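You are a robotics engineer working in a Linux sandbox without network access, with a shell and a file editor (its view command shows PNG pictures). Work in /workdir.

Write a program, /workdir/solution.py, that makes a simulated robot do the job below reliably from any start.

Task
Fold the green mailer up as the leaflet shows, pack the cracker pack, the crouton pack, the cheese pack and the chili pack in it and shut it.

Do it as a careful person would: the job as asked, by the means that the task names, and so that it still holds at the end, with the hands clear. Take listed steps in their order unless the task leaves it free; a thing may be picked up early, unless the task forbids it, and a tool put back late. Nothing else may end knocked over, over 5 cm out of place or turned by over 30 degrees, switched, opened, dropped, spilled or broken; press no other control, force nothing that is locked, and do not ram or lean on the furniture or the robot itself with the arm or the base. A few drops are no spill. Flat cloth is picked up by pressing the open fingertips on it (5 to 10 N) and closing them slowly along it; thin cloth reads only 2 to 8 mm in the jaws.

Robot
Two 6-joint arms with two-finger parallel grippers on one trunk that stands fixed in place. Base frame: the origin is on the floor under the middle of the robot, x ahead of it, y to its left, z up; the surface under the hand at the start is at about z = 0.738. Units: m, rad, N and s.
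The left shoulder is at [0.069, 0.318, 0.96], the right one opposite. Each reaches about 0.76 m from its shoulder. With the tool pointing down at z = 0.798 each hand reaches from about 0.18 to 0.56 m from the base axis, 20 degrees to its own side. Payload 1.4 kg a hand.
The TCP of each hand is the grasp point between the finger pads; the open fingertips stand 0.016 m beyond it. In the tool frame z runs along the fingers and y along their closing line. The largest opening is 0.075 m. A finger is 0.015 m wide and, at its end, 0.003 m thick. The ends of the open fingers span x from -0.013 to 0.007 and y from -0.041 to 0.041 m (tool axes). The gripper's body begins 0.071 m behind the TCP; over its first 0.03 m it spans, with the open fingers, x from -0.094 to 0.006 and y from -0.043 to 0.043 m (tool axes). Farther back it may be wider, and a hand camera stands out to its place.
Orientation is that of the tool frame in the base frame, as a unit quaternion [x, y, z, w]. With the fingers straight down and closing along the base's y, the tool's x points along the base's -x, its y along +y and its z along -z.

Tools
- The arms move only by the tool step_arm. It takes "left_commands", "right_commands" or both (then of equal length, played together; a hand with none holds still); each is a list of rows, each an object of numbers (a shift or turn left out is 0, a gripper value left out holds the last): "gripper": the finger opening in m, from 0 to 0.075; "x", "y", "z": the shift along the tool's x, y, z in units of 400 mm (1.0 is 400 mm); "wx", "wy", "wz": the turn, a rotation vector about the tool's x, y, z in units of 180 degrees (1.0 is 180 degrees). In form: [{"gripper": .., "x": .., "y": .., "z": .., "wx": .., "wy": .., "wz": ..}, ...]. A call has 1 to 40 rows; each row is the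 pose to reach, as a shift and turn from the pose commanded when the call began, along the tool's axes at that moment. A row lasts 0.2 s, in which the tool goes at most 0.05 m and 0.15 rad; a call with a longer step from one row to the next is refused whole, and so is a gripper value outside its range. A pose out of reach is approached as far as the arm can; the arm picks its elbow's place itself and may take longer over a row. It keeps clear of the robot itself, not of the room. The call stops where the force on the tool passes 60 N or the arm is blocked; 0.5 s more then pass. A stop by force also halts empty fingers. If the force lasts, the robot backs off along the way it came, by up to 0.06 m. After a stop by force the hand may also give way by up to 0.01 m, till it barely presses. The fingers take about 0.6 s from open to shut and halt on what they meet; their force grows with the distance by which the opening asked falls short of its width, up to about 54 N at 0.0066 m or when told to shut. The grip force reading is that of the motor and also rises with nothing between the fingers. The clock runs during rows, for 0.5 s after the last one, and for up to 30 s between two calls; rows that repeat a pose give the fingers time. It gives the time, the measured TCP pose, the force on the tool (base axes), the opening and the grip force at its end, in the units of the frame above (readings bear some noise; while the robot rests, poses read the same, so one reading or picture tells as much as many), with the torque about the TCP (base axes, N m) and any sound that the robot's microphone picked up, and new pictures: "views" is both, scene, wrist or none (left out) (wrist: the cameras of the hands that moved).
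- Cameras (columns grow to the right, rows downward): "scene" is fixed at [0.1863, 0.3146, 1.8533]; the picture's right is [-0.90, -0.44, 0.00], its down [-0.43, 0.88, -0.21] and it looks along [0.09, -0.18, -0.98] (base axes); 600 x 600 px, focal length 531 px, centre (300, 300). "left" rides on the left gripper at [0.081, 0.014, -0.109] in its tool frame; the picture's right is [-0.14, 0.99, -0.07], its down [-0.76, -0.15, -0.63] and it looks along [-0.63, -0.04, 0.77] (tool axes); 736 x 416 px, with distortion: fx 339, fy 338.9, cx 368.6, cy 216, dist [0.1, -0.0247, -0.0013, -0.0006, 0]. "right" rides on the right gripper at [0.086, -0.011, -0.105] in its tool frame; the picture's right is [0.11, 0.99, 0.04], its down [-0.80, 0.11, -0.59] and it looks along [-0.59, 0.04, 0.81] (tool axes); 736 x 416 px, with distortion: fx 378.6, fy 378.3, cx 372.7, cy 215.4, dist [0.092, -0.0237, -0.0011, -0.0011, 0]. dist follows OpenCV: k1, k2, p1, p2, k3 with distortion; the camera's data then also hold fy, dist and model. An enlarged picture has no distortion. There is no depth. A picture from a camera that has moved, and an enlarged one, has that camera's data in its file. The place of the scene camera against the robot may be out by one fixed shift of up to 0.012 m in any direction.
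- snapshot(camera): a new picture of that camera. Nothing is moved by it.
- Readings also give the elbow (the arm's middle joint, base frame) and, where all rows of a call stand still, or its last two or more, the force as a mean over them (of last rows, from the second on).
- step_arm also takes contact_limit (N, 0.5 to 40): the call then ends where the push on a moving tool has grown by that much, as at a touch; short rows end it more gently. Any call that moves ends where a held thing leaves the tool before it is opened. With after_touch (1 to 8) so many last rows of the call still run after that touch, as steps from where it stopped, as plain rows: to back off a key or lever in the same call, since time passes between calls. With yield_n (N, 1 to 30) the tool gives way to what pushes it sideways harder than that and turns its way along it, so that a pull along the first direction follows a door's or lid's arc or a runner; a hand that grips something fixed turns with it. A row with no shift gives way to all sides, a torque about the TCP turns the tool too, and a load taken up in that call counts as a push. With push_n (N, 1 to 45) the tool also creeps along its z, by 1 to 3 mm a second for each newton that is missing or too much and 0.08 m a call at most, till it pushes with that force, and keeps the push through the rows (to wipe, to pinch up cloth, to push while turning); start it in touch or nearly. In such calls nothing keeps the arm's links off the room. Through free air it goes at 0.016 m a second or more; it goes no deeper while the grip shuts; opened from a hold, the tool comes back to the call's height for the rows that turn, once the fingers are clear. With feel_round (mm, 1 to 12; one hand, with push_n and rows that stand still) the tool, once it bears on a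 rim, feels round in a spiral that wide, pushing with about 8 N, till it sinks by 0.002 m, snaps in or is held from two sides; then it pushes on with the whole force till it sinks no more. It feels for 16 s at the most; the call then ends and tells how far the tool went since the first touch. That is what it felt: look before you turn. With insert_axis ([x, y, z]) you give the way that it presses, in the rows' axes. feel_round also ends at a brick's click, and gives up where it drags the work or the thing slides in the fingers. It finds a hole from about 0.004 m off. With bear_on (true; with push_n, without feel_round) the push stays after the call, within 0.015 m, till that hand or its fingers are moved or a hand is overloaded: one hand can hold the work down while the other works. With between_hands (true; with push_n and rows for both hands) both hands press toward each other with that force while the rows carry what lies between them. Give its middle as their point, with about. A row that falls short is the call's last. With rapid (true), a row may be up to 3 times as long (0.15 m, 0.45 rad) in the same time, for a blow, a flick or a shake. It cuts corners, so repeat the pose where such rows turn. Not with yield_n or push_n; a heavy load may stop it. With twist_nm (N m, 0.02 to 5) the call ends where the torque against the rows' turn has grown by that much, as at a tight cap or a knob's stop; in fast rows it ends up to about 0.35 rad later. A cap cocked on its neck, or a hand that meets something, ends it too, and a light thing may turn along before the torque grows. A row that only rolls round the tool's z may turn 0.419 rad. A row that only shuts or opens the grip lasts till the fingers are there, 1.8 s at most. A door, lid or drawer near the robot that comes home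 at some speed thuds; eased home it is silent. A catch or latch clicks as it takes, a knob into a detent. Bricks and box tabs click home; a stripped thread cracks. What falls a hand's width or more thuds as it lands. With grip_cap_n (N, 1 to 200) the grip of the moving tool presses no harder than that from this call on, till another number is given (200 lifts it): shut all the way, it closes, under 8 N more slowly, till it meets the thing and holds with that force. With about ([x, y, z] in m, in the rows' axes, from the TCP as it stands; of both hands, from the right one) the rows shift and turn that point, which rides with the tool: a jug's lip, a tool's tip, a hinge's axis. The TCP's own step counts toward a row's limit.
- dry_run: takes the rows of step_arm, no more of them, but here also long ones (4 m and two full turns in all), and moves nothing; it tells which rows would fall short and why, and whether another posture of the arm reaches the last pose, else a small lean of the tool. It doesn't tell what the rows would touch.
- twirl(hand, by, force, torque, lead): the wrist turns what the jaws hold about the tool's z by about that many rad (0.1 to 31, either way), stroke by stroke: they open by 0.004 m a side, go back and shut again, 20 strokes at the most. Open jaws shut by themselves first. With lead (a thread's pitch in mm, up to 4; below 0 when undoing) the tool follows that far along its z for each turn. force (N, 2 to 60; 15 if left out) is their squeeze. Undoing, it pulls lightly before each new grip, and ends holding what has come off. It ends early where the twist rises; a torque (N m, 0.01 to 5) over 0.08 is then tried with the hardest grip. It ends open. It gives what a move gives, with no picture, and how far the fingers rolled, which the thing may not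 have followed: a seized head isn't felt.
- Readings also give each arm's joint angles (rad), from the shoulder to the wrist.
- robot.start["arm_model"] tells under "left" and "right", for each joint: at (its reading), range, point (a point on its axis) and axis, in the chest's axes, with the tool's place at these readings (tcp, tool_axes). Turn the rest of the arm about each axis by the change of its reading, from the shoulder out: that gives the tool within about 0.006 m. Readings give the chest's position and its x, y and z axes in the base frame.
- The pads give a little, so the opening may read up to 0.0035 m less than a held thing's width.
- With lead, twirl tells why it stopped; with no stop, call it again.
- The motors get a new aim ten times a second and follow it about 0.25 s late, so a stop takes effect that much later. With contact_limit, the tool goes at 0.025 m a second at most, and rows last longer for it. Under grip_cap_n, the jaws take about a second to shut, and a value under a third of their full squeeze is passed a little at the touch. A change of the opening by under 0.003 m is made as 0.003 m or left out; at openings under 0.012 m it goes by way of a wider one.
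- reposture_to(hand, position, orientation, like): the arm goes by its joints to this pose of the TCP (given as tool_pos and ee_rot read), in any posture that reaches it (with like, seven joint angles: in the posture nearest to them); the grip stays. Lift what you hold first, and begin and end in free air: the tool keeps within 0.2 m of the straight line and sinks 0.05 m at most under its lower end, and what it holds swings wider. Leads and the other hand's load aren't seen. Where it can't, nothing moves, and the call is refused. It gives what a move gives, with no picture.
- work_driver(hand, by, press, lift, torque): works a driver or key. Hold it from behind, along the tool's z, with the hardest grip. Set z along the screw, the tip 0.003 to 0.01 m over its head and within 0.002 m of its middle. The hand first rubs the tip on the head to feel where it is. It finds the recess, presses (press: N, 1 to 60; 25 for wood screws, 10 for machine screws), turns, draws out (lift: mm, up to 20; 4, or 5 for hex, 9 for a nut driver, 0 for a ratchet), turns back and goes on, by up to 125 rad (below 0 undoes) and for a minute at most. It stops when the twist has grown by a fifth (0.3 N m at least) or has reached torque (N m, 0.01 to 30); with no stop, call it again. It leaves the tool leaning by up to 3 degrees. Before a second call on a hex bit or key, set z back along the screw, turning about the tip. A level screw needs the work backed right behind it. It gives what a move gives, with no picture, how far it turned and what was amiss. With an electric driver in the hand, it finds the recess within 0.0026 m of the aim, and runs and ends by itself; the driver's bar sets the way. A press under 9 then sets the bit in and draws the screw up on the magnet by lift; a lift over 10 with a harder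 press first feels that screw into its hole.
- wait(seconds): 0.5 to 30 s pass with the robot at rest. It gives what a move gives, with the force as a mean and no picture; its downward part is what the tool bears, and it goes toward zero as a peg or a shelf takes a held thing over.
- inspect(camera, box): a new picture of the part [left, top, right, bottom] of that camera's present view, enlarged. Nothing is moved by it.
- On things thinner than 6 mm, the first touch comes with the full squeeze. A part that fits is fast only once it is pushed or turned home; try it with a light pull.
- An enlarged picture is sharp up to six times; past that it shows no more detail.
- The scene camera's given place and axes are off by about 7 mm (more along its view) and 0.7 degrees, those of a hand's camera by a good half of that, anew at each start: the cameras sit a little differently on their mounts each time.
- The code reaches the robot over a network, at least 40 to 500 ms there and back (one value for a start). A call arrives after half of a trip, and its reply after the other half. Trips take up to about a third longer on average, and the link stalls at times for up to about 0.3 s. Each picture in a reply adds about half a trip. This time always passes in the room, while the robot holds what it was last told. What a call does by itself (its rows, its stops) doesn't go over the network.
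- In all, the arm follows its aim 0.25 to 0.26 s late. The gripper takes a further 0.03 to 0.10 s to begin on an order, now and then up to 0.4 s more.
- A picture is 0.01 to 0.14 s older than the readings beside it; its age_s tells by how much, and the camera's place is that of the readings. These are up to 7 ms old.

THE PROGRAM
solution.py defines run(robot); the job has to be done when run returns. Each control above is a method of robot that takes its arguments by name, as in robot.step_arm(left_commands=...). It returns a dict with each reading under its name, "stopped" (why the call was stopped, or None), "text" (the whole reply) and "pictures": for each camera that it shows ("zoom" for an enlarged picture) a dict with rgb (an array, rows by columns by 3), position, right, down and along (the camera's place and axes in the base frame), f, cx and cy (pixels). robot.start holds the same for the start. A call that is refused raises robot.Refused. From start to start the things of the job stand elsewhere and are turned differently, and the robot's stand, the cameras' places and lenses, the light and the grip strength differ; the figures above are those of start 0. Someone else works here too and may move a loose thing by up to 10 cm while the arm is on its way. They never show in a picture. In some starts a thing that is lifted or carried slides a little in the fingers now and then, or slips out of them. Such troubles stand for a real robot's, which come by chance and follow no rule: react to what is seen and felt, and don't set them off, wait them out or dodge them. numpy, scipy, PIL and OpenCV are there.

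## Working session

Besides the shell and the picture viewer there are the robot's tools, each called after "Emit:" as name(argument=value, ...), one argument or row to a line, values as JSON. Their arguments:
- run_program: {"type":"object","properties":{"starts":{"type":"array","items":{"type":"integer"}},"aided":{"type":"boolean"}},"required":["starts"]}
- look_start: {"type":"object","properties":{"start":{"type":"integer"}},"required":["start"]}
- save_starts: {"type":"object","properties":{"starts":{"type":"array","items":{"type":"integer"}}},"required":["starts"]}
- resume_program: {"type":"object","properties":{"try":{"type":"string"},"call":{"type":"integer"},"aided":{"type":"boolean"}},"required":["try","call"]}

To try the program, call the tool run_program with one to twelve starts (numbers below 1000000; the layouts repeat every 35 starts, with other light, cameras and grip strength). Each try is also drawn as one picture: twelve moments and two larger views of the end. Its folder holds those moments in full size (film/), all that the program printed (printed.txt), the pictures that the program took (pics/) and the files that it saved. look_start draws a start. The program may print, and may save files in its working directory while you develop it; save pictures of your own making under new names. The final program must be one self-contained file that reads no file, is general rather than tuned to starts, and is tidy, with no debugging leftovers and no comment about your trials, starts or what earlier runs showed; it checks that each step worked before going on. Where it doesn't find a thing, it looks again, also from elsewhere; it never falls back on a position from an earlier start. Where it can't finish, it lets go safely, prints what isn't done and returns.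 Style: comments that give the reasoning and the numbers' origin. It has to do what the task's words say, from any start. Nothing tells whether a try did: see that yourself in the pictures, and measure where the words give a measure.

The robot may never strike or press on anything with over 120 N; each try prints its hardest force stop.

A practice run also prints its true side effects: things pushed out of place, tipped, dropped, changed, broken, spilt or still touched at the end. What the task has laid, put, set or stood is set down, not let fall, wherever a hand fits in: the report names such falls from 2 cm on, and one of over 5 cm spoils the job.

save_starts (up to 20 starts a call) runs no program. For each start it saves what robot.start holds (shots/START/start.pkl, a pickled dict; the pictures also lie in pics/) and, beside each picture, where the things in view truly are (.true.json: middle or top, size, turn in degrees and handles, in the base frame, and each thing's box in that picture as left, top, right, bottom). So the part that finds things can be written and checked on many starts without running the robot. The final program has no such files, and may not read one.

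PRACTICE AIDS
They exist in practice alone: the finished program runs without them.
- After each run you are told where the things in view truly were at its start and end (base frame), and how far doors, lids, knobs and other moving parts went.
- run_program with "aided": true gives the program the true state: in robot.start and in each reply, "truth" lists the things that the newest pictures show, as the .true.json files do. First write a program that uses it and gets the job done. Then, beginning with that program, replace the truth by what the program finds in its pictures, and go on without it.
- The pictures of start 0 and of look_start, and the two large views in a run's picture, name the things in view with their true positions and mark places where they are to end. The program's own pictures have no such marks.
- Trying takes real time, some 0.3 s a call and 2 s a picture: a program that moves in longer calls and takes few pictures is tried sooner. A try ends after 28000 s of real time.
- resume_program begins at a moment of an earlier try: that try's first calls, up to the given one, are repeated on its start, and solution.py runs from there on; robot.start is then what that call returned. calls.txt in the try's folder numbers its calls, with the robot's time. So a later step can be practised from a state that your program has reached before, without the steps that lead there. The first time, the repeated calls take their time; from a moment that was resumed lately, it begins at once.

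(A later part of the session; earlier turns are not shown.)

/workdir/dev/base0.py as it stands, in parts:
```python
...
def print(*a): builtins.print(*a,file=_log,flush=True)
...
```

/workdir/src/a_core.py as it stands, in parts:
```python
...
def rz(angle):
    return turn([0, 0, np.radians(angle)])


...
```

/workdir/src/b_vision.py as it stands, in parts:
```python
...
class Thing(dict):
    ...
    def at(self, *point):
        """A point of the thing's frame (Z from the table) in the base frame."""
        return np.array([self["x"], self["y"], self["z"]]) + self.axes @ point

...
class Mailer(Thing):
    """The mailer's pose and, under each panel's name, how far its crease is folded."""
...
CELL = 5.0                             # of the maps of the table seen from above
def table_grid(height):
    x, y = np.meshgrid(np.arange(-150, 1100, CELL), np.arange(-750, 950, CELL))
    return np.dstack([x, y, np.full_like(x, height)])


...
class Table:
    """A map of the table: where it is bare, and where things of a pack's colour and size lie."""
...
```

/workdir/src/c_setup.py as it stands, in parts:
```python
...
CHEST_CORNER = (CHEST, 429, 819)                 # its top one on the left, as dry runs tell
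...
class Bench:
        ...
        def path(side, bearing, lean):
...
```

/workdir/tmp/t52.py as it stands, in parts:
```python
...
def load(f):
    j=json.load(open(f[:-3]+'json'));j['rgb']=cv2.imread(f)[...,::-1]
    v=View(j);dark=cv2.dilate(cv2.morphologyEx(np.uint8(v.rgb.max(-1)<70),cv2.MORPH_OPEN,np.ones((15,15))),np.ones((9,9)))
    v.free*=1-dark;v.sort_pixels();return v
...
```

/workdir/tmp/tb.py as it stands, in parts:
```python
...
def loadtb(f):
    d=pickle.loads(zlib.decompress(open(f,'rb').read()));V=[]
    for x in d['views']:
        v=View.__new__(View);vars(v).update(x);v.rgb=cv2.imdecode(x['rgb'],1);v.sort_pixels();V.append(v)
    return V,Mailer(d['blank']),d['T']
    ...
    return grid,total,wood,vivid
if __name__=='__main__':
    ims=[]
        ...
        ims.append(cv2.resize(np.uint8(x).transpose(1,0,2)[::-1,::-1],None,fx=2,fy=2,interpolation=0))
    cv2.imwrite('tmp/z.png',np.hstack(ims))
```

```bash
cd /workdir && cat src/c_setup.py
```

```text
# ---------------------------------------------------------------- getting ready

SIGHT = 30.0       # the angle from the fingers' line at which it sees best between them
PEEK = (22, 0, -85)                              # from a grip to where it sees all that is gripped
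NOMINAL_TABLE = 738.0
WORK_X = 395       # of the middle of the floor: there the arms have most room for every fold
CHEST = 160        # how far the robot's chest reaches ahead
CHEST_CORNER = (CHEST, 429, 819)                 # its top one on the left, as dry runs tell
LEAST_X = 338      # any nearer, a hand hardly fits between the chest and the flat front wall
PACK_GRIP = 1.5    # ample for a thin carton of a few grams, which 10 N would crush
# The ways to hold a pack, the best first: how far the hand leans to its camera's side, and
# whether it grips the ends. Leaning farther, the camera or the fingers' slope meets the table.
ANY_HOLD = tuple(product((20, 10, 30, 0, 38, -15, 45, -28), (False, True)))


def meets_chest(aim):
    """Whether the robot would stop the hand short of this aim, its camera or body at the chest."""
    places = aim.tip + np.array([CAMERA, (-45, 0, -120)]) @ aim.axes.T
    places[:, 1] = np.abs(places[:, 1])
    camera, body = np.maximum(places - CHEST_CORNER, 0)
    return np.linalg.norm(camera[:2]) < 40 or np.linalg.norm(body) < 100


def plan_pushes(blank, goal, table, barred):
    """A few pushes on its edges that bring the flat blank to the goal: (point, way, poses).

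    A fingertip slides on the board as easily as the board on the table, so it can't be dragged.
    Pushed slowly, its middle (60 mm toward the lid) goes along the force, and it turns by the
    force's lever over the square of its radius of gyration (150 mm). Places are complex here."""
    def pose_of(thing):
        return complex(*thing.at(0, 60, 0)[:2]), np.exp(1j * np.radians(thing["yaw"]))

    def miss(place, spin):
        cramped = np.maximum(min(LEAST_X, goal["x"]) - (place - 60j * spin).real, 0)
        return np.hypot(abs(place - end), 170 * np.angle(spin / end_spin)) + 4 * cramped

    edges = [(233.8, 180), (233.8 + 50j, 180), (205 + 59.5j, -90), (205 - 59.5j, 90),
             (159.5 + 95j, 180), (159.5 - 95j, 180), (30 - 126.4j, 90), (85 - 126.4j, 90),
             (146 + 205j, 180), (87.7 + 278j, 180), (45 + 309.6j, -90)]
    edges += [(-np.conj(point), 180 - normal) for point, normal in edges]
    points, ways = np.array([(point - 60j, np.exp(1j * np.radians(normal + slant)))
                             for point, normal in edges for slant in (-14, 0, 14)
                             if all(abs(point - complex(*bar[:2])) > 1 for bar in barred)]).T[..., None]
    curl = (np.conj(points) * ways).imag / 150 ** 2 + 1e-9
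    spins = np.exp(1j * curl * np.r_[0:40:8, 40:161:15] / abs(ways + 1j * curl * points))
    shifts = ways * (spins - 1) / (1j * curl)
    hull = cv2.convexHull(np.float32(CORNERS[:, :2]))[:, 0] @ (1, 1j) - 60j
    ahead = np.exp(-1j * np.radians(table.yaw))
    (end, end_spin), start = pose_of(goal), pose_of(blank)
    # It may come up to the leaflet, as closely as the map tells, or stay as near as it is.
    limit = max(table.leaflet + CELL, ((start[0] + start[1] * hull) * ahead).real.max() + 1)
    beam, best = [(*start, [])], (miss(*start), [])
    for depth in range(1, 7):
        place, spin = np.array([state[:2] for state in beam]).T[..., None, None]
        place, spin = place + spin * shifts, spin * spins
        finger = place + spin * (points - 12 * ways)
        depth_of = (finger * ahead).real
        allowed = ((finger.real > CHEST + 70) & (depth_of < table.leaflet - 60)
                   & ((place * ahead).real > table.edge + 70)
                   & (((place[..., None] + spin[..., None] * hull) * ahead).real.max(-1) < limit))
        # All through a push, one arm reaches the finger's place, either on the table or off it.
        allowed = np.any([np.logical_and.accumulate(
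            allowed & ground & (abs(abs(finger - shoulder) - 392) < 182), -1)
            for shoulder in (60 + 300j, 60 - 300j)
            for ground in (depth_of > table.edge + 15, depth_of < table.edge - 35)], 0)
        misses = np.where(allowed, miss(place, spin), np.inf)
        misses[..., 0] = np.inf
        order = np.argsort(misses, None)[:np.isfinite(misses).sum()]
        if not len(order):
            break
        kinds = (np.round(place / 20) + 1000 * np.round(np.angle(spin) / 0.1)).flat[order]
        kept = order[np.sort(np.unique(kinds, return_index=True)[1])[:150]]
        beam = [(place[b, k, n], spin[b, k, n], beam[b][2] + [(k, place[b, k, :n + 1], spin[b, k, :n + 1])])
                for b, k, n in zip(*np.unravel_index(kept, misses.shape))]
        # One more push has to gain 7 mm, and a miss of 8 mm is as good as none.
        best = min(best, (max(miss(*beam[0][:2]), 8) + 7 * depth, beam[0][2]), key=lambda plan: plan[0])
    return [(np.array([points[k, 0].real, points[k, 0].imag + 60, 0]),
             np.array([ways[k, 0].real, ways[k, 0].imag, 0]),
             [blank.but(dict(x=p.real, y=p.imag, yaw=np.angle(s, deg=True)))
              for p, s in zip(places - 60j * turns, turns)]) for k, places, turns in best[1]]


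class Bench:
    """The robot at its table: looking, calibrating, and moving the blank and the packs about."""

    def __init__(self, robot):
        self.rig = Rig(robot)
        self.arms = self.rig.arms
        self.mailer = Mailer(x=400, z=NOMINAL_TABLE, yaw=-90)    # only where to look at first
        self.table, self.batches, self.packs = None, [], []
        self.goal = None               # the flat blank as it is to lie for folding
        self.load = None               # the hand that holds a pack, and the aim it took it up at

    def outlook(self, side, target=None, y=None):
        """The hand's place out of the way, from which its camera looks at the target."""
        target = self.mailer.at(0, 0, 30) if target is None else target
        camera = np.array([190.0, -265.0 * side if y is None else y, self.mailer["z"] + 310])
        ray = target - camera
        lean = np.clip(np.degrees(np.arctan2(np.hypot(*ray[:2]), -ray[2])) - SIGHT, 8, 60)
        axes = rz(np.clip(heading(ray), -80, 80)) @ ry(-lean) @ downward(180)
        return Aim(camera - axes @ CAMERA, axes, grip=75, swing=True, pace=40)

    def withdraw(self, target=None, sides=(LEFT, RIGHT)):
        self.rig.move({side: [self.outlook(side, target)] * 2 for side in sides})
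        for side in sides:
            self.rig.anchor(side)

    def lookout(self, side, bearing):
        """A high place from which the hand's camera sweeps the table at a bearing outward."""
        axes = rz(-side * bearing) @ downward(180)
        tip = self.arms[side].shoulder - 215 * axes[:, 0] + 20 * UP
        return Aim(tip, axes, grip=75, swing=True, pace=40)

    def locate_blank(self):
        """Finds the flat blank anew, with whichever camera shows it."""
        for side, bearing in ((0, 0), (LEFT, -35), (RIGHT, -35), (LEFT, 15), (RIGHT, 15)):
            if side:
                self.rig.move({side: [self.lookout(side, bearing)], -side: [self.lookout(-side, 15)]})
            view = self.rig.view(side) if side else self.rig.overview()
            blank = find_blank(view, self.mailer["z"])
            if blank:
                self.mailer = blank.fitted([view], STANCE)
                return
        raise Trouble("the flat mailer is nowhere to be seen")

    def sighting_places(self, side, count):
        """Places from which the hand's camera sees the blank, in postures far apart."""
        arm, dice, aims = self.arms[side], np.random.default_rng(len(self.batches)), []
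        bearing = heading(self.mailer.at(0, 0, 0) - arm.shoulder)
        for lean, tilt, roll, x, y, reach in dice.uniform((-10, -45, -95, -50, 0, 250),
                                                          (40, 45, 95, 50, 90, 420), (600, 6)):
            axes = rz(bearing) @ ry(-lean) @ rx(tilt) @ downward(180 + roll)
            ray = axes @ (-sin(SIGHT), 0, cos(SIGHT))
            camera = self.mailer.at(x, y, 0) - reach * ray
            aim = Aim(camera - axes @ CAMERA, axes, grip=75, swing=True, pace=40)
            wrist = aim.tip - axes @ WRIST_TO_TIP
            # Well over the table, and clear of the leaflet, the robot's chest and the other arm.
            if (ray[2] < -0.62 and aim.tip[2] > self.mailer["z"] + 90 and arm.margin(aim) > 0.1
                    and all(200 < p[0] < 580 and side * p[1] < 190 for p in (aim.tip, camera, wrist))):
                aims.append(aim)
        postures = np.array([arm.command(aim) for aim in aims]) * (2, 2, 1.5, 1.5, 1.5, 0.7)
        chosen = [0]
        while len(chosen) < count:
            chosen.append(np.linalg.norm(postures[:, None] - postures[chosen], axis=-1).min(1).argmax())
        return [aims[i] for i in sorted(chosen, key=lambda i: postures[i, 5])]

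    def calibrate(self, count):
        """Learns both arms' errors from pictures of the flat blank, which it also locates."""
        for _ in range(3):
            views = []
            for side in (LEFT, RIGHT):
                self.rig.go(-side, self.lookout(-side, 45))
                for aim in self.sighting_places(side, count) + [self.outlook(side)]:
                    self.rig.go(side, aim, aim)
                    views.append(self.rig.view(side))
            self.rig.go(RIGHT, self.lookout(RIGHT, 15))
            # The fits are made twice: the second starts so near that it can't go astray.
            for _ in range(2):
                sightings = [(view, sight_blank(view, self.mailer)) for view in views]
                batch = [(view, *seen) for view, seen in sightings if seen]
                if batch:
                    self.mailer = calibrate(list(self.arms.values()), self.batches + [batch])
            batch = [(view, place, axes) for view, place, axes in batch
                     if np.linalg.norm(self.mailer.local(view.position + view.axes @ place)) < 4]
            # They disagree if someone has moved the blank meanwhile.
            if len(batch) >= 0.8 * len(views):
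                self.batches.append(batch)
                return views
            self.locate_blank()
        raise Trouble("the hands' cameras don't agree on where the mailer lies")

    def survey(self):
        """Calibrates the arms and maps the table."""
        self.rig.move({side: [self.lookout(side, 15)] for side in self.arms})
        for side in self.arms:
            self.rig.anchor(side)
        self.locate_blank()
        self.table = Table(self.calibrate(7) + self.sweep(), self.mailer)
        self.packs = self.table.packs
        self.take_stock()

    def sweep(self):
        """Views of the whole table."""
        views = []
        for bearings in ((55, -45), (15, -10), (-25, 25)):
            self.rig.move({side: [self.lookout(side, bearing)] * 2
                           for side, bearing in zip((LEFT, RIGHT), bearings)})
            views += [self.rig.view(side) for side in self.arms]
        self.withdraw(np.array([550, 0, self.mailer["z"]]))
        return views + [self.rig.view(side) for side in self.arms] + [self.rig.overview()]

    # ------------------------------------------------------------ laying the blank out

    def workplace(self):
        """Where the blank is best folded: between the arms, its lid away from them."""
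        table, options = self.table, []
        for x in range(300, 530, 5):
            for y in range(-60, 61, 10):
                for yaw in range(-125, -54, 5):
                    blank = self.mailer.but(dict(x=x, y=y, yaw=yaw))
                    ahead = blank.at(0, 0, 0) @ table.ahead + CORNERS @ (table.ahead @ blank.axes)
                    # The blank keeps off the leaflet and the chest, and its walls lie on the
                    # table where they are held down.
                    gap = table.leaflet - ahead.max()
                    lacks = [-gap, (12 - gap) / 10, (LEAST_X - x) / 2]
                    lacks += [table.edge - blank.at(side * a, b, 0) @ table.ahead
                              for side in (LEFT, RIGHT) for a, b in ((0, -122), (100, -80), (235, 0))]
                    options.append((20 * np.maximum(lacks, 0).sum() + abs(x - WORK_X) + 1.5 * abs(y)
                                    + 6 * abs(yaw + 90), len(options), blank))
        return min(options)[2]

    def nudge_blank(self, point, way, poses):
        """Pushes the blank's edge at this point with a fingertip, so that it takes the poses."""
        def path(side, bearing, lean):
            aims = []
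            for pose, back in [(poses[0], 16)] + [(pose, 3) for pose in poses]:
                tip = pose.at(*(point - back * way))
                tip -= 12 * UP * (tip @ self.table.ahead < self.table.edge - 15)   # an overhang droops
                out = heading(tip - self.arms[side].shoulder)
                axes = rz(out) @ ry(-lean) @ rz(-out) @ pose.axes @ downward(heading(way) + bearing)
                aims.append(Aim(tip, axes, pose.axes @ way * 1.2 * bool(aims) - 2 * UP, pace=9))
            arm, body = self.arms[side], np.vstack(hand_shape(0, 0)[2:])
            nearest = min((aim.tip + body @ aim.axes.T)[:, 0].min() for aim in aims)
            room = min(arm.margin(*aims), (nearest - CHEST - 10) / 150, 0.15)
            digging = max(abs(arm.digging(aim, poses[0].axes @ way)) for aim in (aims[0], aims[-1]))
            return min(room, 5 * room) - 0.3 * digging ** 2 - abs(lean) / 600, side, aims

        # Any side of the fingers may lead but their sloping one, which would ride up.
        _, side, aims = max((path(side, bearing, lean) for side in self.arms for lean in range(-20, 21, 10)
                             for bearing in (90, -90, 45, -45, 0)), key=lambda option: option[0])
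        self.rig.go(-side, self.lookout(-side, 15))
        self.come_down(side, aims[0], aims[0])
        # Where the table comes sooner than expected, the fingers would bear on it too hard.
        early = max(self.arms[side].place()[0][2] - aims[0].tip[2] - 1.5, 0)
        aims = [aim.shifted(early * UP) for aim in aims]
        # Friction holds the tip back by 20 mm or so; it catches up as it is eased off the table.
        self.rig.go(side, *aims, aims[-1].shifted(9 * UP, pace=1.2))
        self.lift_off(side, 70 * UP)

    def come_down(self, side, *aims, height=90):
        """Brings the hand over the first aim, where the fingers take their opening, and on."""
        self.rig.go(side, aims[0].shifted(height * UP, force=0 * UP, swing=True, pace=40))
        self.rig.go(side, *[aims[0].shifted(10 * UP, force=0 * UP, pace=25)] * 2)
        self.rig.settle(side)
        return self.rig.go(side, *aims)

    def lift_off(self, side, by):
        """Takes the force off where the hand stands, so that it flicks nothing, and leaves."""
        arm = self.arms[side]
        eased = Aim(*arm.place(), grip=arm.aim.grip, pace=10)
        self.rig.go(side, eased, eased.shifted(by * 0.2), eased.shifted(by, pace=30))
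< truncated lines 252-271 >
...       self.nudge_blank(*pushes[0])
                self.find_again()
                # A push that comes to nothing isn't tried again.
                gone, meant = (np.linalg.norm(pose.at(*point) - before.at(*point))
                               for pose in (self.mailer, poses[-1]))
                if gone < meant / 4:
                    barred.append(point)
            else:
                break
        self.calibrate(5)

    # ------------------------------------------------------------ handling the packs

    def in_tray(self, pack):
        x, y, _ = self.mailer.local(pack.at(0, 0, 0))
        return self.mailer["front wall"] > 0 and abs(x) < 110 and abs(y) < 70

    def grasps(self, pack, side, holds):
        """The aims for the best of these holds that the hand can take, its tips 5 mm off the ground.

        The jaws open 75 mm, so they clear the ends of a pack of up to 67."""
        def possible(aim):
            tips = [aim.tip + end * (aim.grip / 2 + 2) * aim.axes[:, 1] for end in (-1, 1)]
            return (self.arms[side].margin(aim, aim.shifted(60 * UP), aim.shifted(aim.axes @ PEEK)) > 0.1
                    and not meets_chest(aim)
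                    and not any(self.mailer.in_way_of(aim.shifted(up * UP)) for up in (0, 40, 80))
                    and not any(other.covers(tip, 3) for tip in tips
                                for other in self.packs if other is not pack))

        for lean, endwise in holds:
            opening = min(pack["length" if endwise else "width"] + 12, 75) if self.in_tray(pack) else 75
            aims = [pack.aim((0, 0, 5 + BOARD * self.in_tray(pack)),
                             rz(end + 90 * endwise) @ ry(lean) @ downward(0), grip=opening)
                    for end in (0, 180) if pack["length"] < 67 or not endwise or len(holds) == 1]
            if any(map(possible, aims)):
                return list(filter(possible, aims))
        return []

    def nearer_arm(self, pack):
        return LEFT if pack["y"] > 0 else RIGHT

    def reach_for(self, side, tip, **more):
        """An aim at this point with the fingers as steep as the arm's reach lets them be."""
        arm = self.arms[side]
        for lean in range(10, 66, 5):
            aim = Aim(tip, rz(heading(tip - arm.shoulder)) @ ry(-lean) @ downward(180 + side * 80), **more)
            if arm.margin(aim) > 0.05:
                break
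        return aim

    def sight_pack(self, pack, side):
        """Updates the pack from the hand's present view; False if that doesn't show it."""
        others = [other for other in self.packs if other is not pack]
        found = packs_in(self.rig.view(side), pack["z"], [other for other in others if other["stowed"]])
        found = [seen for seen in found if distance(seen, pack) < 160
                 and all(distance(seen, other) > 35 for other in others if not other["stowed"])]
        if found:
            seen = min(found, key=lambda seen: distance(seen, pack))
            # One that is partly hidden seems smaller, and may seem turned. One that isn't under
            # the hand is seen too aslant for its size to be told.
            smaller = pack["length"] > seen["length"] + 6 or pack["width"] > seen["width"] + 5
            if pack["whole"] and (smaller or not seen["whole"] or distance(seen, pack) > 40):
                seen = dict(x=seen["x"], y=seen["y"], yaw=pack["yaw"] + wrap(
                    seen["yaw"] - pack["yaw"], 90 if seen["length"] < pack["width"] + 8 else 180))
            pack.update(seen, whole=pack["whole"] or seen["whole"])
        return bool(found)

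    def stray_packs(self, known):
        """Searches the whole table for packs other than the known ones."""
        views, strays = self.sweep(), []
        # Single views tell apart what merges in the map; the leaflet's pictures don't count.
        singles = [seen for view in views if view.arm for seen in packs_in(view, self.mailer["z"])
                   if self.table.edge < seen.at(0, 0, 0) @ self.table.ahead < self.table.leaflet]
        singles.sort(key=lambda seen: not seen["whole"])
        for seen in Table(views, self.mailer).packs + singles:
            if (distance(seen, self.mailer) > 85 and within_reach(seen, self.mailer)
                    and all(distance(seen, pack) > 45 for pack in known + strays)):
                strays.append(seen.but(dict(whole=False)))
        return strays

    def approach(self, pack, side, holds):
        """Looks at the pack from over it, or else from farther off. False if it isn't seen."""
        if self.arms[-side].aim.tip[2] < pack["z"] + 150:
            self.withdraw(sides=[-side])
        grasps = self.grasps(pack, side, holds) or self.grasps(pack, side, ANY_HOLD)
        # From a hand that leans far to its camera's side, the pack's top shows only its gloss.
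        for aim in [aim for aim in grasps if aim.axes[2, 0] > -sin(25)] + [
                self.reach_for(side, pack.at(0, 0, PACK_HEIGHT), grip=75)]:
            over = aim.shifted(aim.axes @ PEEK)
            while self.mailer.in_way_of(over.shifted(-15 * UP)) or over.tip[2] < pack["z"] + 60:
                over = over.shifted(15 * UP)
            self.rig.go(side, replace(over, swing=True), over)
            if self.sight_pack(pack, side):
                return True
        self.withdraw(pack.at(0, 0, 0), [side])
        return self.sight_pack(pack, side)

    def shove(self, pack, side):
        """Slides a pack that can't be gripped where it lies toward free table in easy reach."""
        arm, options = self.arms[side], []
        for bearing in range(0, 360, 30):
            # The leaning fingers are laid over its edge, which they hook.
            way = pack.axes @ rz(bearing)[:, 0]
            rim = min(np.array([pack["length"], pack["width"]]) / 2 / np.abs(way @ pack.axes + 1e-6)[:2])
            hook = pack.at(0, 0, PACK_HEIGHT - 6) - (rim + 14) * way
            aims = [self.reach_for(side, hook + 30 * UP, swing=True, pace=20),
                    self.reach_for(side, hook, force=-1.5 * UP, pace=6),
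                    self.reach_for(side, hook + 90 * way, force=way - 1.5 * UP, pace=8)]
            spots = pack.at(0, 0, 0) + np.outer((25, 50, 75), way)
            lacks = [45 - self.table.clearance([self.mailer], spots), 50 - self.table.room(spots)]
            lacks += [2 * (95 - np.linalg.norm(spots - other.at(0, 0, 0), axis=1))
                      for other in self.packs if other is not pack]
            cost = (np.linalg.norm((spots[-1] - arm.shoulder)[:2] - (360, 0))
                    + 2 * np.maximum(lacks, 0).sum() + 1000 * max(-arm.margin(*aims), 0)
                    + 500 * sum(self.mailer.in_way_of(aim) or meets_chest(aim) for aim in aims))
            options.append((cost, bearing, aims))
        self.rig.go(side, *min(options)[2])
        self.lift_off(side, 70 * UP)

    def clasp(self, side, span):
        """Closes the jaws on a pack of about this span; tells whether they found it.

        They move by 3 mm at the least, which may add 10 N whatever their cap. So they open and
        close in turn, 1 mm farther each time, till they feel the pack. Asked to close by 4.5 mm,
        they make two such steps or one of 4 mm, so they never go more than 6."""
        def jaws(opening):
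            self.rig.go(side, *[replace(arm.aim, grip=opening)] * 3, grip_cap_n=PACK_GRIP + 0.5)

        arm, size, felt = self.arms[side], min(span + 4, 69), 0
        while size > span - 10:
            jaws(size + 6)
            jaws(arm.width - (4.5 if arm.width > size + 5.5 else 3))
            if arm.squeeze + felt > PACK_GRIP:      # a soft pack gives way, so two strokes count
                return True
            size, felt = min(size - 0.1, arm.width - 1), min(arm.squeeze, PACK_GRIP / 2)
        return False

    def holds(self, side):
        return self.arms[side].squeeze > PACK_GRIP / 3

    def pick(self, pack, holds=ANY_HOLD):
        """Takes the pack up; returns the hand's side, and its aim in the pack's own frame."""
        in_vain, looks, misses = [], 0, 0
        for _ in range(16):
            side, before = self.nearer_arm(pack), copy(pack)
            arm = self.arms[side]
            if not self.approach(pack, side, holds):
                strays = self.stray_packs([other for other in self.packs if other is not pack])
                if not strays:
                    raise Trouble("a pack is no longer to be seen")
                in_vain.append(before)
                found = min(strays, key=lambda seen: (sum(distance(seen, spot) < 30 for spot in in_vain),
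                                                      distance(seen, pack)))
                pack.update({name: found[name] for name in STANCE})
                continue
            grasps = self.grasps(pack, side, holds)
            if not grasps and self.grasps(pack, side, ANY_HOLD):
                self.set_aside(pack, [self.mailer])
                continue
            # Seen from right over the grip, the arm's errors cancel; so it looks up to three times.
            moved = distance(pack, before) > 15 or abs(wrap(pack["yaw"] - before["yaw"], 180)) > 15
            looks = (looks + 1) % 3 * moved
            if looks:
                continue
            if not grasps or misses == 3:
                if self.in_tray(pack):
                    break
                self.shove(pack, side)
                misses = 0
                continue
            grasp = max(grasps, key=lambda aim: np.trace(aim.axes.T @ arm.aim.axes))
            hold = Aim(pack.local(grasp.tip), pack.axes.T @ grasp.axes)
            self.rig.go(side, grasp.shifted(60 * UP, swing=True), *[grasp.shifted(24 * UP, pace=20)] * 2)
            self.rig.settle(side)
            self.rig.go(side, replace(grasp, pace=10), grasp)
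            # A finger that has come down on the pack stands 12 mm too high. One that bears on the
            # ground is eased, or its friction would be taken for the pack.
            lag = arm.place()[0][2] - grasp.tip[2]
            if 2 < lag < 8:
                self.rig.go(side, grasp.shifted(lag * UP))
            if lag < 8 and self.clasp(side, np.abs(hold.axes[:2, 1]) @ (pack["length"], pack["width"])):
                self.load, arm.lost_at = (side, arm.aim), None
                if self.carry(pack, side, arm.aim.shifted(15 * UP, pace=15)) and self.holds(side):
                    return side, hold
            elif not self.in_tray(pack):
                pack["whole"] = False       # its size may be wrong, so it is measured anew
                misses += 1
            self.load = None
            self.rig.go(side, *[replace(arm.aim, grip=grasp.grip)] * 2, grasp.shifted(45 * UP))
        raise Trouble("a pack won't be picked up")

    def first_rise(self, pack):
        """A pack is lifted just over the others, unless the tray or the robot's chest is near."""
        by_tray = self.mailer["front wall"] and distance(pack, self.mailer) < 200
        return 90 if by_tray or pack["x"] < CHEST + 120 else 38

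    def carry(self, pack, side, *aims):
        """Leads the held pack along. False if it slips out; it is then to be sought there.

        So light a grip may read as none, so the robot must have noticed the loss, too."""
        arm = self.arms[side]
        self.rig.go(side, *[replace(aim, grip=arm.aim.grip) for aim in aims])
        if arm.lost_at is not None and not self.holds(side):
            pack["x"], pack["y"], _ = arm.lost_at
            self.load = None
        return self.load is not None

    def set_down(self, side, aim, opening, height=8):
        """Lowers the held pack toward this aim till it bears on something, and lets go.

        A free hand lags by up to 3 mm; 5 mm of lag are about 1 N more on the pack."""
        arm = self.arms[side]
        for up in range(height, -9, -4):
            self.rig.go(side, aim.shifted(up * UP, grip=arm.aim.grip, pace=12))
            if arm.place()[0][2] > arm.aim.tip[2] + 5:
                break
        self.rig.go(side, arm.aim.shifted(3 * UP, grip=opening))
        self.load = None
        self.rig.go(side, arm.aim, arm.aim.shifted(32 * UP, pace=10))

    def set_aside(self, pack, route):
        """Moves the pack to free table in easy reach, well off these poses of the mailer."""
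        side, hold = self.pick(pack)
        arm, grid = self.arms[side], self.table.grid
        reach = np.linalg.norm((grid - arm.shoulder)[..., :2], axis=-1)
        lacks = [(120 - self.table.clearance(route, grid)) / 2, 60 - self.table.room(grid),
                 reach - 500, 290 - reach, 320 - grid[..., 0]]
        lacks += [110 - np.linalg.norm(grid - other.at(0, 0, 0), axis=-1)
                  for other in self.packs if other is not pack]
        remote = np.linalg.norm(grid[..., :2] - (420, -330 * side), axis=-1)
        spots = grid.reshape(-1, 3)[np.argsort(40 * np.maximum(lacks, 0).sum(0) + remote, None)]
        height = self.first_rise(pack)
        for spot, roll in product(spots[:3000], (0, 40, -40, 80, -80)):
            pack.update(x=spot[0], y=spot[1],
                        yaw=heading(arm.shoulder - spot) + roll - heading(hold.axes[:, 0]))
            aim = pack.aim(hold.tip, hold.axes)
            if arm.margin(aim, aim.shifted(90 * UP)) > 0.15:
                break
        pack["moves"] += 1
        if self.carry(pack, side, self.load[1].shifted(height * UP),
                      aim.shifted(height * UP, swing=True, pace=25), aim.shifted(20 * UP)):
            self.set_down(side, aim, 75)
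        self.rig.go(side, aim.shifted(90 * UP, grip=75))

    def take_stock(self):
        """Looks from near at what seem to be packs, which tells whether they are, and their sizes.

        The nearest to the mailer come first, so that the hands keep off the other things."""
        sure = []
        for _ in range(3):
            for pack in sorted(self.packs[len(sure):], key=partial(distance, self.mailer)):
                side = self.nearer_arm(pack)
                for _ in range(3):
                    seen = self.approach(pack, side, ANY_HOLD)
                    if pack["whole"] or not seen:
                        break
                self.withdraw(sides=[side])
                sure += [pack] * seen
                if len(sure) == 4:
                    self.packs = sure
                    return
            self.packs = sure + self.stray_packs(sure)
        raise Trouble("there aren't four packs to be seen")

    def clear_way(self, route, next_poses):
        """Sets the packs that lie near the blank's next poses aside, off all its route.

        Tells whether there were any."""
        near = [pack for pack in self.packs
                if pack["moves"] < 3 and self.table.clearance(next_poses, pack.at(0, 0, 0)) < 75]
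        for pack in sorted(near, key=lambda pack: pack["x"]):
            self.set_aside(pack, route)
        return bool(near)
```

```bash
cd /workdir && cat > tmp/t70.py <<'E'
import sys;sys.path.insert(0,'tmp')
from tb import *
# cache the table maps for fast experiments
out={}
class T2(Table):
    def find_strip(self,seen,blank):
        self.top0=self.top.copy();self.seen=seen
        Table.find_strip(self,seen,blank)
for f in sorted(glob.glob('runs/*/tb_*.pkz'))[int(sys.argv[1])::2]:
    V,b,T=loadtb(f);t=T2(V,b)
    out[f]=dict(top=t.top0,seen=t.seen,blank=dict(b),T=T,yaw=t.yaw,edge=t.edge,leaflet=t.leaflet)
pickle.dump(out,open('tmp/tops%s.pkl'%sys.argv[1],'wb'))
E
(OMP_NUM_THREADS=1 python3 tmp/t70.py 0 & OMP_NUM_THREADS=1 python3 tmp/t70.py 1; wait); python3 - <<'E'
import pickle
d=pickle.load(open('/workdir/tmp/tops0.pkl','rb'))
k=list(d)[0];print(k);print({a:b for a,b in d[k]['T'].items()})
E
```

```text
runs/099_start85/tb_1.pkz
{'green mailer': {'name': 'green mailer', 'centre': [0.415, 0.097, 0.746], 'size': [0.206, 0.128, 0.003], 'yaw': -128.0, 'tilt': 0, 'foot_top_z': [0.744, 0.747]}, 'cracker pack': {'name': 'cracker pack', 'centre': [0.573, -0.245, 0.753], 'size': [0.074, 0.047, 0.017], 'yaw': 129.0, 'tilt': 0, 'foot_top_z': [0.744, 0.762]}, 'green mailer inside': {'name': 'green mailer inside', 'top': [0.418, 0.094, 0.747], 'size': [0.162, 0.101], 'yaw': -128.0}, 'crouton pack': {'name': 'crouton pack', 'centre': [0.438, 0.47, 0.753], 'size': [0.074, 0.047, 0.017], 'yaw': 107.0, 'tilt': 0, 'foot_top_z': [0.744, 0.762]}, 'cheese pack': {'name': 'cheese pack', 'centre': [0.337, -0.187, 0.753], 'size': [0.064, 0.045, 0.016], 'yaw': 43.0, 'tilt': 0, 'foot_top_z': [0.744, 0.761]}, 'chili pack': {'name': 'chili pack', 'centre': [0.673, 0.383, 0.752], 'size':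 [0.053, 0.037, 0.015], 'yaw': -27.0, 'tilt': 0, 'foot_top_z': [0.744, 0.76]}, 'green mailer right inner wall': {'name': 'green mailer right inner wall', 'centre': [0.289, -0.064, 0.746], 'handles': [[0.274, -0.082, 0.746]], 'moves': 'turns', 'axis': [-0.79, 0.62, 0.0], 'pivot': [0.308, -0.04, 0.746], 'now': 0.0, 'shut_open': [90.0, 0.0]}, 'green mailer right wall top': {'name': 'green mailer right wall top', 'centre': [0.31, -0.037, 0.746], 'moves': 'turns', 'axis': [-0.79, 0.62, 0.0], 'pivot': [0.312, -0.034, 0.746], 'now': 0.0, 'shut_open': [90.0, 0.0]}, 'green mailer right outer wall': {'name': 'green mailer right outer wall', 'centre': [0.331, -0.01, 0.746], 'moves': 'turns', 'axis': [-0.79, 0.62, 0.0], 'pivot': [0.351, 0.015, 0.746], 'now': 0.0, 'shut_open': [90.0, 0.0]}, 'green mailer front wall': {'name': 'green mailer front wall', 'centre': [0.34, 0.155, 0.746], 'moves': 'turns', 'axis': [0.62, 0.79, 0.0], 'pivot': [0.364, 0.136, 0.746], 'now': 0.0, 'shut_open': [90.0, 0.0]}, 'green mailer right front ear': {'name': 'green mailer right front ear', 'centre': [0.261, 0.054, 0.746], 'handles': [[0.25, 0.033, 0.746]], 'moves': 'turns', 'axis': [-0.79, 0.62, 0.0], 'pivot': [0.277, 0.077, 0.746], 'now': -0.0, 'shut_open': [90.0, 0.0]}, 'green mailer left front ear': {'name': 'green mailer left front ear', 'centre': [0.42, 0.256, 0.746], 'handles': [[0.437, 0.272, 0.746]], 'moves': 'turns', 'axis': [0.79, -0.62, 0.0], 'pivot': [0.401, 0.235, 0.746], 'now': -0.0, 'shut_open': [90.0, 0.0]}, 'green mailer right back ear': {'name': 'green mailer right back ear', 'centre': [0.41, -0.063, 0.746], 'handles': [[0.392, -0.079, 0.746]], 'moves': 'turns', 'axis': [-0.79, 0.62, 0.0], 'pivot': [0.429, -0.041, 0.746], 'now': 0.0, 'shut_open': [90.0, 0.0]}, 'green mailer left outer wall':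 {'name': 'green mailer left outer wall', 'centre': [0.498, 0.203, 0.746], 'moves': 'turns', 'axis': [0.79, -0.62, 0.0], 'pivot': [0.479, 0.178, 0.746], 'now': 0.0, 'shut_open': [90.0, 0.0]}, 'green mailer left wall top': {'name': 'green mailer left wall top', 'centre': [0.52, 0.23, 0.746], 'moves': 'turns', 'axis': [0.79, -0.62, 0.0], 'pivot': [0.517, 0.227, 0.746], 'now': 0.0, 'shut_open': [90.0, 0.0]}, 'green mailer right lid wing': {'name': 'green mailer right lid wing', 'centre': [0.494, -0.112, 0.746], 'handles': [[0.49, -0.138, 0.746]], 'moves': 'turns', 'axis': [-0.79, 0.62, 0.0], 'pivot': [0.506, -0.092, 0.746], 'now': 0.0, 'shut_open': [90.0, 0.0]}, 'green mailer left inner wall': {'name': 'green mailer left inner wall', 'centre': [0.541, 0.257, 0.746], 'handles': [[0.555, 0.276, 0.746]], 'moves': 'turns', 'axis': [0.79, -0.62, 0.0], 'pivot': [0.522, 0.233, 0.746], 'now': 0.0, 'shut_open': [90.0, 0.0]}, 'green mailer left back ear': {'name': 'green mailer left back ear', 'centre': [0.568, 0.14, 0.746], 'handles': [[0.58, 0.16, 0.746]], 'moves': 'turns', 'axis': [0.79, -0.62, 0.0], 'pivot': [0.552, 0.116, 0.746], 'now': 0.0, 'shut_open': [90.0, 0.0]}, 'green mailer back wall': {'name': 'green mailer back wall', 'centre': [0.49, 0.038, 0.746], 'moves': 'turns', 'axis': [-0.62, -0.79, 0.0], 'pivot': [0.465, 0.057, 0.746], 'now': -0.0, 'shut_open': [90.0, 0.0]}, 'green mailer lid': {'name': 'green mailer lid', 'centre': [0.564, -0.02, 0.746], 'moves': 'turns', 'axis': [-0.62, -0.79, 0.0], 'pivot': [0.515, 0.018, 0.746], 'now': 0.0, 'shut_open': [90.0, 0.0]}, 'green mailer left lid wing': {'name': 'green mailer left lid wing', 'centre': [0.636, 0.07, 0.746], 'handles': [[0.661, 0.079, 0.746]], 'moves': 'turns', 'axis': [0.79, -0.62, 0.0], 'pivot': [0.619, 0.053, 0.746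], 'now': 0.0, 'shut_open': [90.0, 0.0]}, 'green mailer tuck flap': {'name': 'green mailer tuck flap', 'centre': [0.635, -0.076, 0.746], 'handles': [[0.651, -0.088, 0.746]], 'moves': 'turns', 'axis': [-0.62, -0.79, 0.0], 'pivot': [0.613, -0.059, 0.746], 'now': -0.0, 'shut_open': [90.0, 0.0]}}
```

```bash
cd /workdir && cat > tmp/tops.py <<'E'
import sys;sys.path.insert(0,'tmp')
from tb import *
D={}
for k in '01': D.update(pickle.load(open('tmp/tops%s.pkl'%k,'rb')))
D={k[5:].replace('start','').replace('/tb_','.').replace('.pkz',''):v for k,v in sorted(D.items())}
def show(keys,cols=6,lines=None):
    ims=[]
    for k in keys:
        d=D[k];im=np.dstack([d['top']*200,d['top']*200,d['top']*200+(~d['seen'])*55]).astype(np.uint8).copy()
        for (yaw,e,l),c in [((d['yaw'],d['edge'],d['leaflet']),(0,0,255))]+([(lines[k],(0,160,0))] if lines else []):
            for dd in (e,l):
                p=[(rz(yaw)@(dd,s,0))[:2] for s in (-700,700)]
                cv2.line(im,*[tuple(np.int32((q-(-150,-750))/CELL).tolist()) for q in p],c,1)
        im=im.transpose(1,0,2)[::-1,::-1].copy();cv2.putText(im,k,(3,12),0,.45,(0,255,255));ims.append(im)
    while len(ims)%cols: ims.append(0*ims[0])
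    cv2.imwrite('tmp/z.png',np.vstack([np.hstack(ims[i:i+cols]) for i in range(0,len(ims),cols)]))
if __name__=='__main__':
    ks=[k for k in D if k.endswith('.1')]
    print(len(ks),[(k,int(k[4:-2])%35,D[k]['yaw']) for k in ks])
    show([k for k in ks if k.startswith('112')],4)
E
OMP_NUM_THREADS=1 python3 tmp/tops.py; sed -n 250,275p src/c_setup.py
```

```text
60 [('099_85.1', 15, -13), ('100_106.1', 1, 14), ('100_109.1', 4, -4), ('100_110.1', 5, -23), ('100_111.1', 6, 9), ('100_112.1', 7, 10), ('100_114.1', 9, 5), ('100_115.1', 10, -3), ('100_117.1', 12, -4), ('100_122.1', 17, -6), ('100_123.1', 18, 5), ('100_85.1', 15, -13), ('105_110.1', 5, -23), ('105_113.1', 8, -4), ('105_114.1', 9, 3), ('105_116.1', 11, -14), ('105_118.1', 13, -1), ('105_119.1', 14, 10), ('105_120.1', 15, -13), ('105_121.1', 16, -1), ('105_124.1', 19, -2), ('105_141.1', 1, 11), ('105_142.1', 2, 0), ('105_146.1', 6, 11), ('108_140.1', 0, 2), ('108_143.1', 3, 10), ('108_144.1', 4, -2), ('108_145.1', 5, -25), ('108_147.1', 7, 11), ('108_148.1', 8, -4), ('108_149.1', 9, 3), ('108_150.1', 10, 0), ('108_151.1', 11, -14), ('108_152.1', 12, -5), ('108_153.1', 13, 0), ('108_157.1', 17, -5), ('110_188.1', 13, 0), ('110_22.1', 22, 13), ('110_55.1', 20, -1), ('110_56.1', 21, -5), ('110_57.1', 22, 13), ('110_58.1', 23, -5), ('110_59.1', 24, 9), ('110_60.1', 25, 5), ('110_61.1', 26, 6), ('110_62.1', 27, -11), ('110_63.1', 28, 2), ('110_64.1', 29, 7), ('112_57.1', 22, 12), ('112_58.1', 23, -5), ('112_64.1', 29, 7), ('112_90.1', 20, -1), ('112_91.1', 21, -5), ('112_92.1', 22, 5), ('112_93.1', 23, -6), ('112_94.1', 24, 8), ('112_95.1', 25, 6), ('112_96.1', 26, 0), ('112_97.1', 27, -11), ('112_99.1', 29, 8)]
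        eased = Aim(*arm.place(), grip=arm.aim.grip, pace=10)
        self.rig.go(side, eased, eased.shifted(by * 0.2), eased.shifted(by, pace=30))

    def find_again(self):
        """Updates the flat blank's pose."""
        self.withdraw(self.mailer.at(0, 40, 0))
        views = [self.rig.view(side) for side in self.arms]
        guesses = [self.mailer] + [find_blank(view, self.mailer["z"]) for view in views]
        self.mailer = min((guess.fitted(views, STANCE) for guess in guesses if guess),
                          key=lambda blank: blank.mismatch(views))

    def lay_out(self):
        """Clears the workplace of packs and slides the blank there."""
        self.goal, barred = self.workplace(), []
        for _ in range(20):
            before, pushes = self.mailer, plan_pushes(self.mailer, self.goal, self.table, barred)
            if self.clear_way([pose for push in pushes for pose in push[2]] + [self.goal],
                              pushes[0][2] if pushes else [self.mailer]):
                self.find_again()
            elif pushes and len(barred) < 4:
                point, _, poses = pushes[0]
                self.nudge_blank(*pushes[0])
                self.find_again()
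                # A push that comes to nothing isn't tried again.
                gone, meant = (np.linalg.norm(pose.at(*point) - before.at(*point))
                               for pose in (self.mailer, poses[-1]))
```

View /workdir/tmp/z.png

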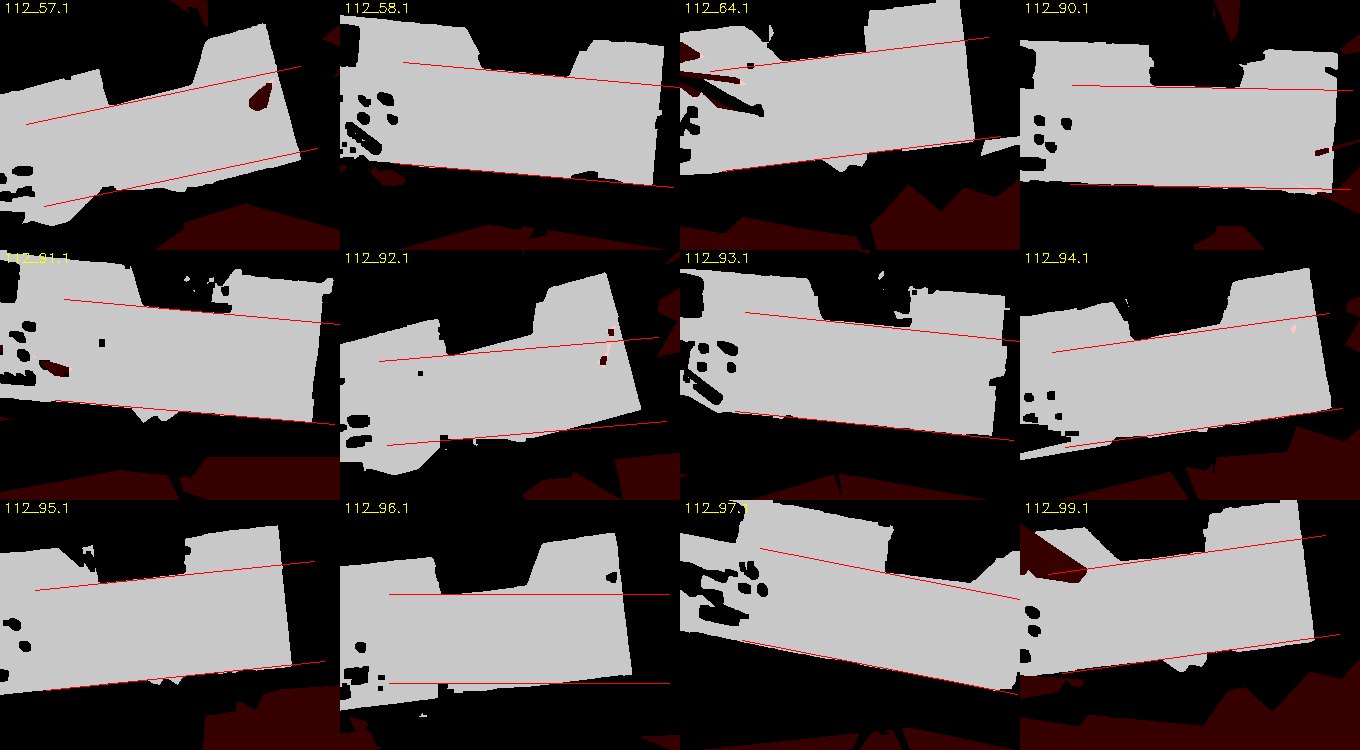

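```bash
cd /workdir && cat > tmp/t71.py <<'E'
from tops import *
def find_strip(self, seen, blank):
    middle = blank.at(0, 60, 0)
    off = cv2.morphologyEx(1 - self.top, cv2.MORPH_OPEN, np.ones((7, 7)))
    seen = seen & (np.abs(self.grid) > np.add(CHEST_CORNER, 50)).any(-1) & (self.grid[...,0]>0)
    others, rim = (self.grid[seen & (cells > 0)] - middle for cells in (off, off - cv2.erode(off, np.ones((3, 3)))))
    def profile(yaw):
        return np.convolve(np.histogram(rim @ rz(yaw)[:, 0], 1000, (-500, 500))[0], np.hanning(15), "same")
    self.yaw = max(np.arange(-45, 45.5, 0.5), key=lambda yaw: np.sum(profile(yaw) ** 2))
    self.ahead = rz(self.yaw)[:, 0]
    ahead, aside, _ = (others @ rz(self.yaw)).T
    far = np.min(ahead[(ahead > 0) & (np.abs(aside) < 280)], initial=500)
    self.edge, self.leaflet = middle @ self.ahead + (profile(self.yaw)[:500].argmax() - 499.5+2.5, far)
L={}
for k,d in sorted(D.items(),key=lambda kv:int(kv[0][4:-2])%35):
    if not k.endswith('.1'): continue
    t=Table.__new__(Table);b=Mailer(d['blank']);t.grid=table_grid(b['z']);t.top=d['top'];find_strip(t,d['seen'],b);L[k]=(t.yaw,t.edge,t.leaflet)
    print('%2d %-9s old %3d %3d %3d (%3d) new %5.1f %3d %3d (%3d)'%(int(k[4:-2])%35,k,d['yaw'],d['edge'],d['leaflet'],d['leaflet']-d['edge'],*L[k],t.leaflet-t.edge),end='\n' if len(L)%2==0 else ' | ')
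show([k for k in D if k.startswith('112') and k in L],4,L)
E
cd /workdir && PYTHONPATH=tmp OMP_NUM_THREADS=1 python3 tmp/t71.py
```

```text
Traceback (most recent call last):
  File "/workdir/tmp/t71.py", line 1, in <module>
    from tops import *
  File "/workdir/tmp/tops.py", line 2, in <module>
    from tb import *
  File "/workdir/tmp/tb.py", line 2, in <module>
    exec(''.join(open(f).read() for f in sorted(glob.glob('src/*.py'))))
    ~~~~^^^^^^^^^^^^^^^^^^^^^^^^^^^^^^^^^^^^^^^^^^^^^^^^^^^^^^^^^^^^^^^^
  File "<string>", line 12, in <module>
ModuleNotFoundError: No module named 'cv2'
```

View /workdir/tmp/z.png

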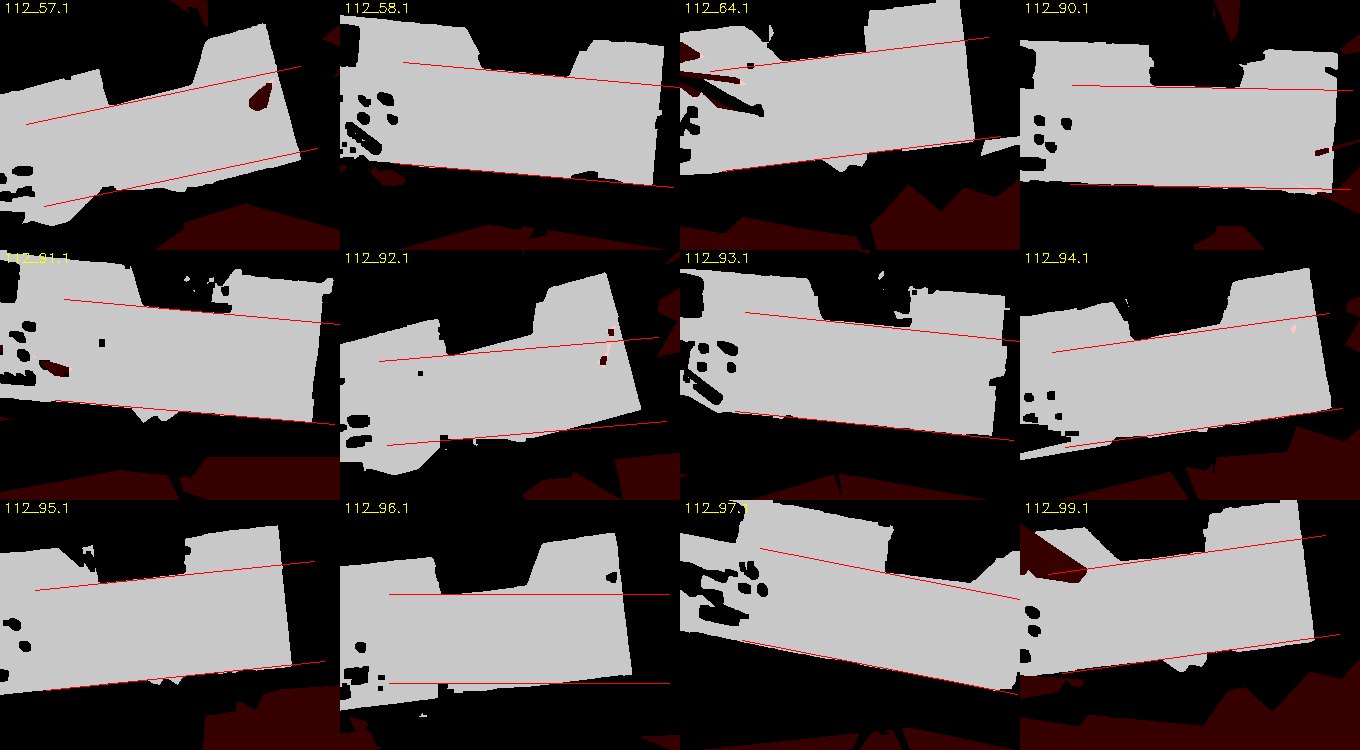

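```bash
cd /workdir && OMP_NUM_THREADS=1 python3 tmp/t71.py
```

```text
 0 108_140.1 old   2 169 669 (500) new   2.5 163 672 (509) |  1 100_106.1 old  14 229 710 (481) new  15.0 221 710 (488)
 1 105_141.1 old  11 238 719 (480) new  12.0 228 718 (489) |  2 105_142.1 old   0 250 750 (500) new   2.5 246 740 (493)
 3 108_143.1 old  10 316 817 (501) new  11.5 311 814 (502) |  4 100_109.1 old  -4 228 719 (490) new  -3.0 220 722 (502)
 4 108_144.1 old  -2 217 717 (500) new  -2.0 216 717 (501) |  5 100_110.1 old -23 223 677 (454) new -31.5 162 668 (505)
 5 105_110.1 old -23 232 682 (449) new -32.0 166 671 (504) |  5 108_145.1 old -25 219 684 (464) new -34.0 156 654 (498)
 6 100_111.1 old   9 250 747 (497) new   9.5 239 748 (508) |  6 105_146.1 old  11 264 765 (501) new  11.0 253 765 (511)
 7 100_112.1 old  10 243 727 (483) new  10.5 234 730 (495) |  7 108_147.1 old  11 230 717 (486) new  12.0 226 722 (495)
 8 105_113.1 old  -4 207 700 (492) new  -3.5 196 702 (506) |  8 108_148.1 old  -4 207 703 (495) new  -4.5 172 701 (528)
 9 100_114.1 old   5 217 711 (493) new   5.0 212 711 (498) |  9 105_114.1 old   3 230 723 (493) new   2.0 226 719 (493)
 9 108_149.1 old   3 231 729 (497) new   2.0 227 724 (497) | 10 100_115.1 old  -3 163 657 (493) new  -3.0 161 657 (495)
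10 108_150.1 old   0 160 660 (500) new  -1.0 153 658 (505) | 11 105_116.1 old -14 211 709 (498) new -14.0 207 709 (502)
11 108_151.1 old -14 209 708 (498) new -13.5 209 708 (498) | 12 100_117.1 old  -4 277 780 (503) new  -3.5 272 780 (508)
12 108_152.1 old  -5 268 771 (503) new  -5.0 263 771 (508) | 13 105_118.1 old  -1 302 798 (496) new  -1.0 294 798 (504)
13 108_153.1 old   0 305 805 (500) new  -0.5 293 801 (507) | 13 110_188.1 old   0 305 805 (500) new  -0.5 293 801 (508)
14 105_119.1 old  10 195 667 (471) new  11.5 190 669 (478) | 15 099_85.1  old -13 248 754 (505) new -12.5 241 754 (512)
15 100_85.1  old -13 247 753 (505) new -12.5 241 754 (513) | 15 105_120.1 old -13 250 762 (512) new -12.5 245 763 (517)
16 105_121.1 old  -1 168 664 (495) new  -0.5 178 664 (485) | 17 100_122.1 old  -6 342 846 (503) new  -6.0 333 846 (513)
17 108_157.1 old  -5 342 851 (508) new  -5.0 335 851 (516) | 18 100_123.1 old   5 159 653 (493) new   4.5 158 651 (492)
19 105_124.1 old  -2 283 792 (508) new  -2.0 274 792 (517) | 20 110_55.1  old  -1 167 664 (496) new  -2.0 163 662 (499)
20 112_90.1  old  -1 164 661 (496) new  -2.5 156 657 (501) | 21 110_56.1  old  -5 290 793 (503) new  -4.5 283 792 (509)
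21 112_91.1  old  -5 289 792 (502) new  -4.5 283 792 (508) | 22 110_22.1  old  13 207 642 (434) new  15.0 146 648 (501)
22 110_57.1  old  13 222 642 (420) new  15.0 144 648 (503) | 22 112_57.1  old  12 217 638 (420) new  15.0 144 647 (503)
22 112_92.1  old   5 182 605 (422) new  15.0 142 649 (506) | 23 110_58.1  old  -5 223 727 (503) new  -5.5 219 726 (506)
23 112_58.1  old  -5 223 728 (504) new  -5.5 220 728 (508) | 23 112_93.1  old  -6 222 720 (497) new  -5.0 222 723 (500)
24 110_59.1  old   9 201 698 (496) new   9.5 200 700 (500) | 24 112_94.1  old   8 212 691 (478) new   9.5 200 697 (497)
25 110_60.1  old   5 218 722 (503) new   5.0 216 722 (505) | 25 112_95.1  old   6 221 724 (503) new   5.5 214 721 (506)
26 110_61.1  old   6 167 659 (492) new   7.5 163 664 (501) | 26 112_96.1  old   0 180 625 (445) new   7.0 160 663 (503)
27 110_62.1  old -11 267 738 (471) new -10.5 260 738 (478) | 27 112_97.1  old -11 267 737 (470) new -10.5 261 738 (476)
28 110_63.1  old   2 172 670 (498) new   0.0 144 675 (530) | 29 110_64.1  old   7 333 835 (501) new   7.0 332 835 (503)
29 112_64.1  old   7 332 835 (502) new   7.0 328 835 (507) | 29 112_99.1  old   8 333 835 (502) new   6.5 322 832 (509)
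```

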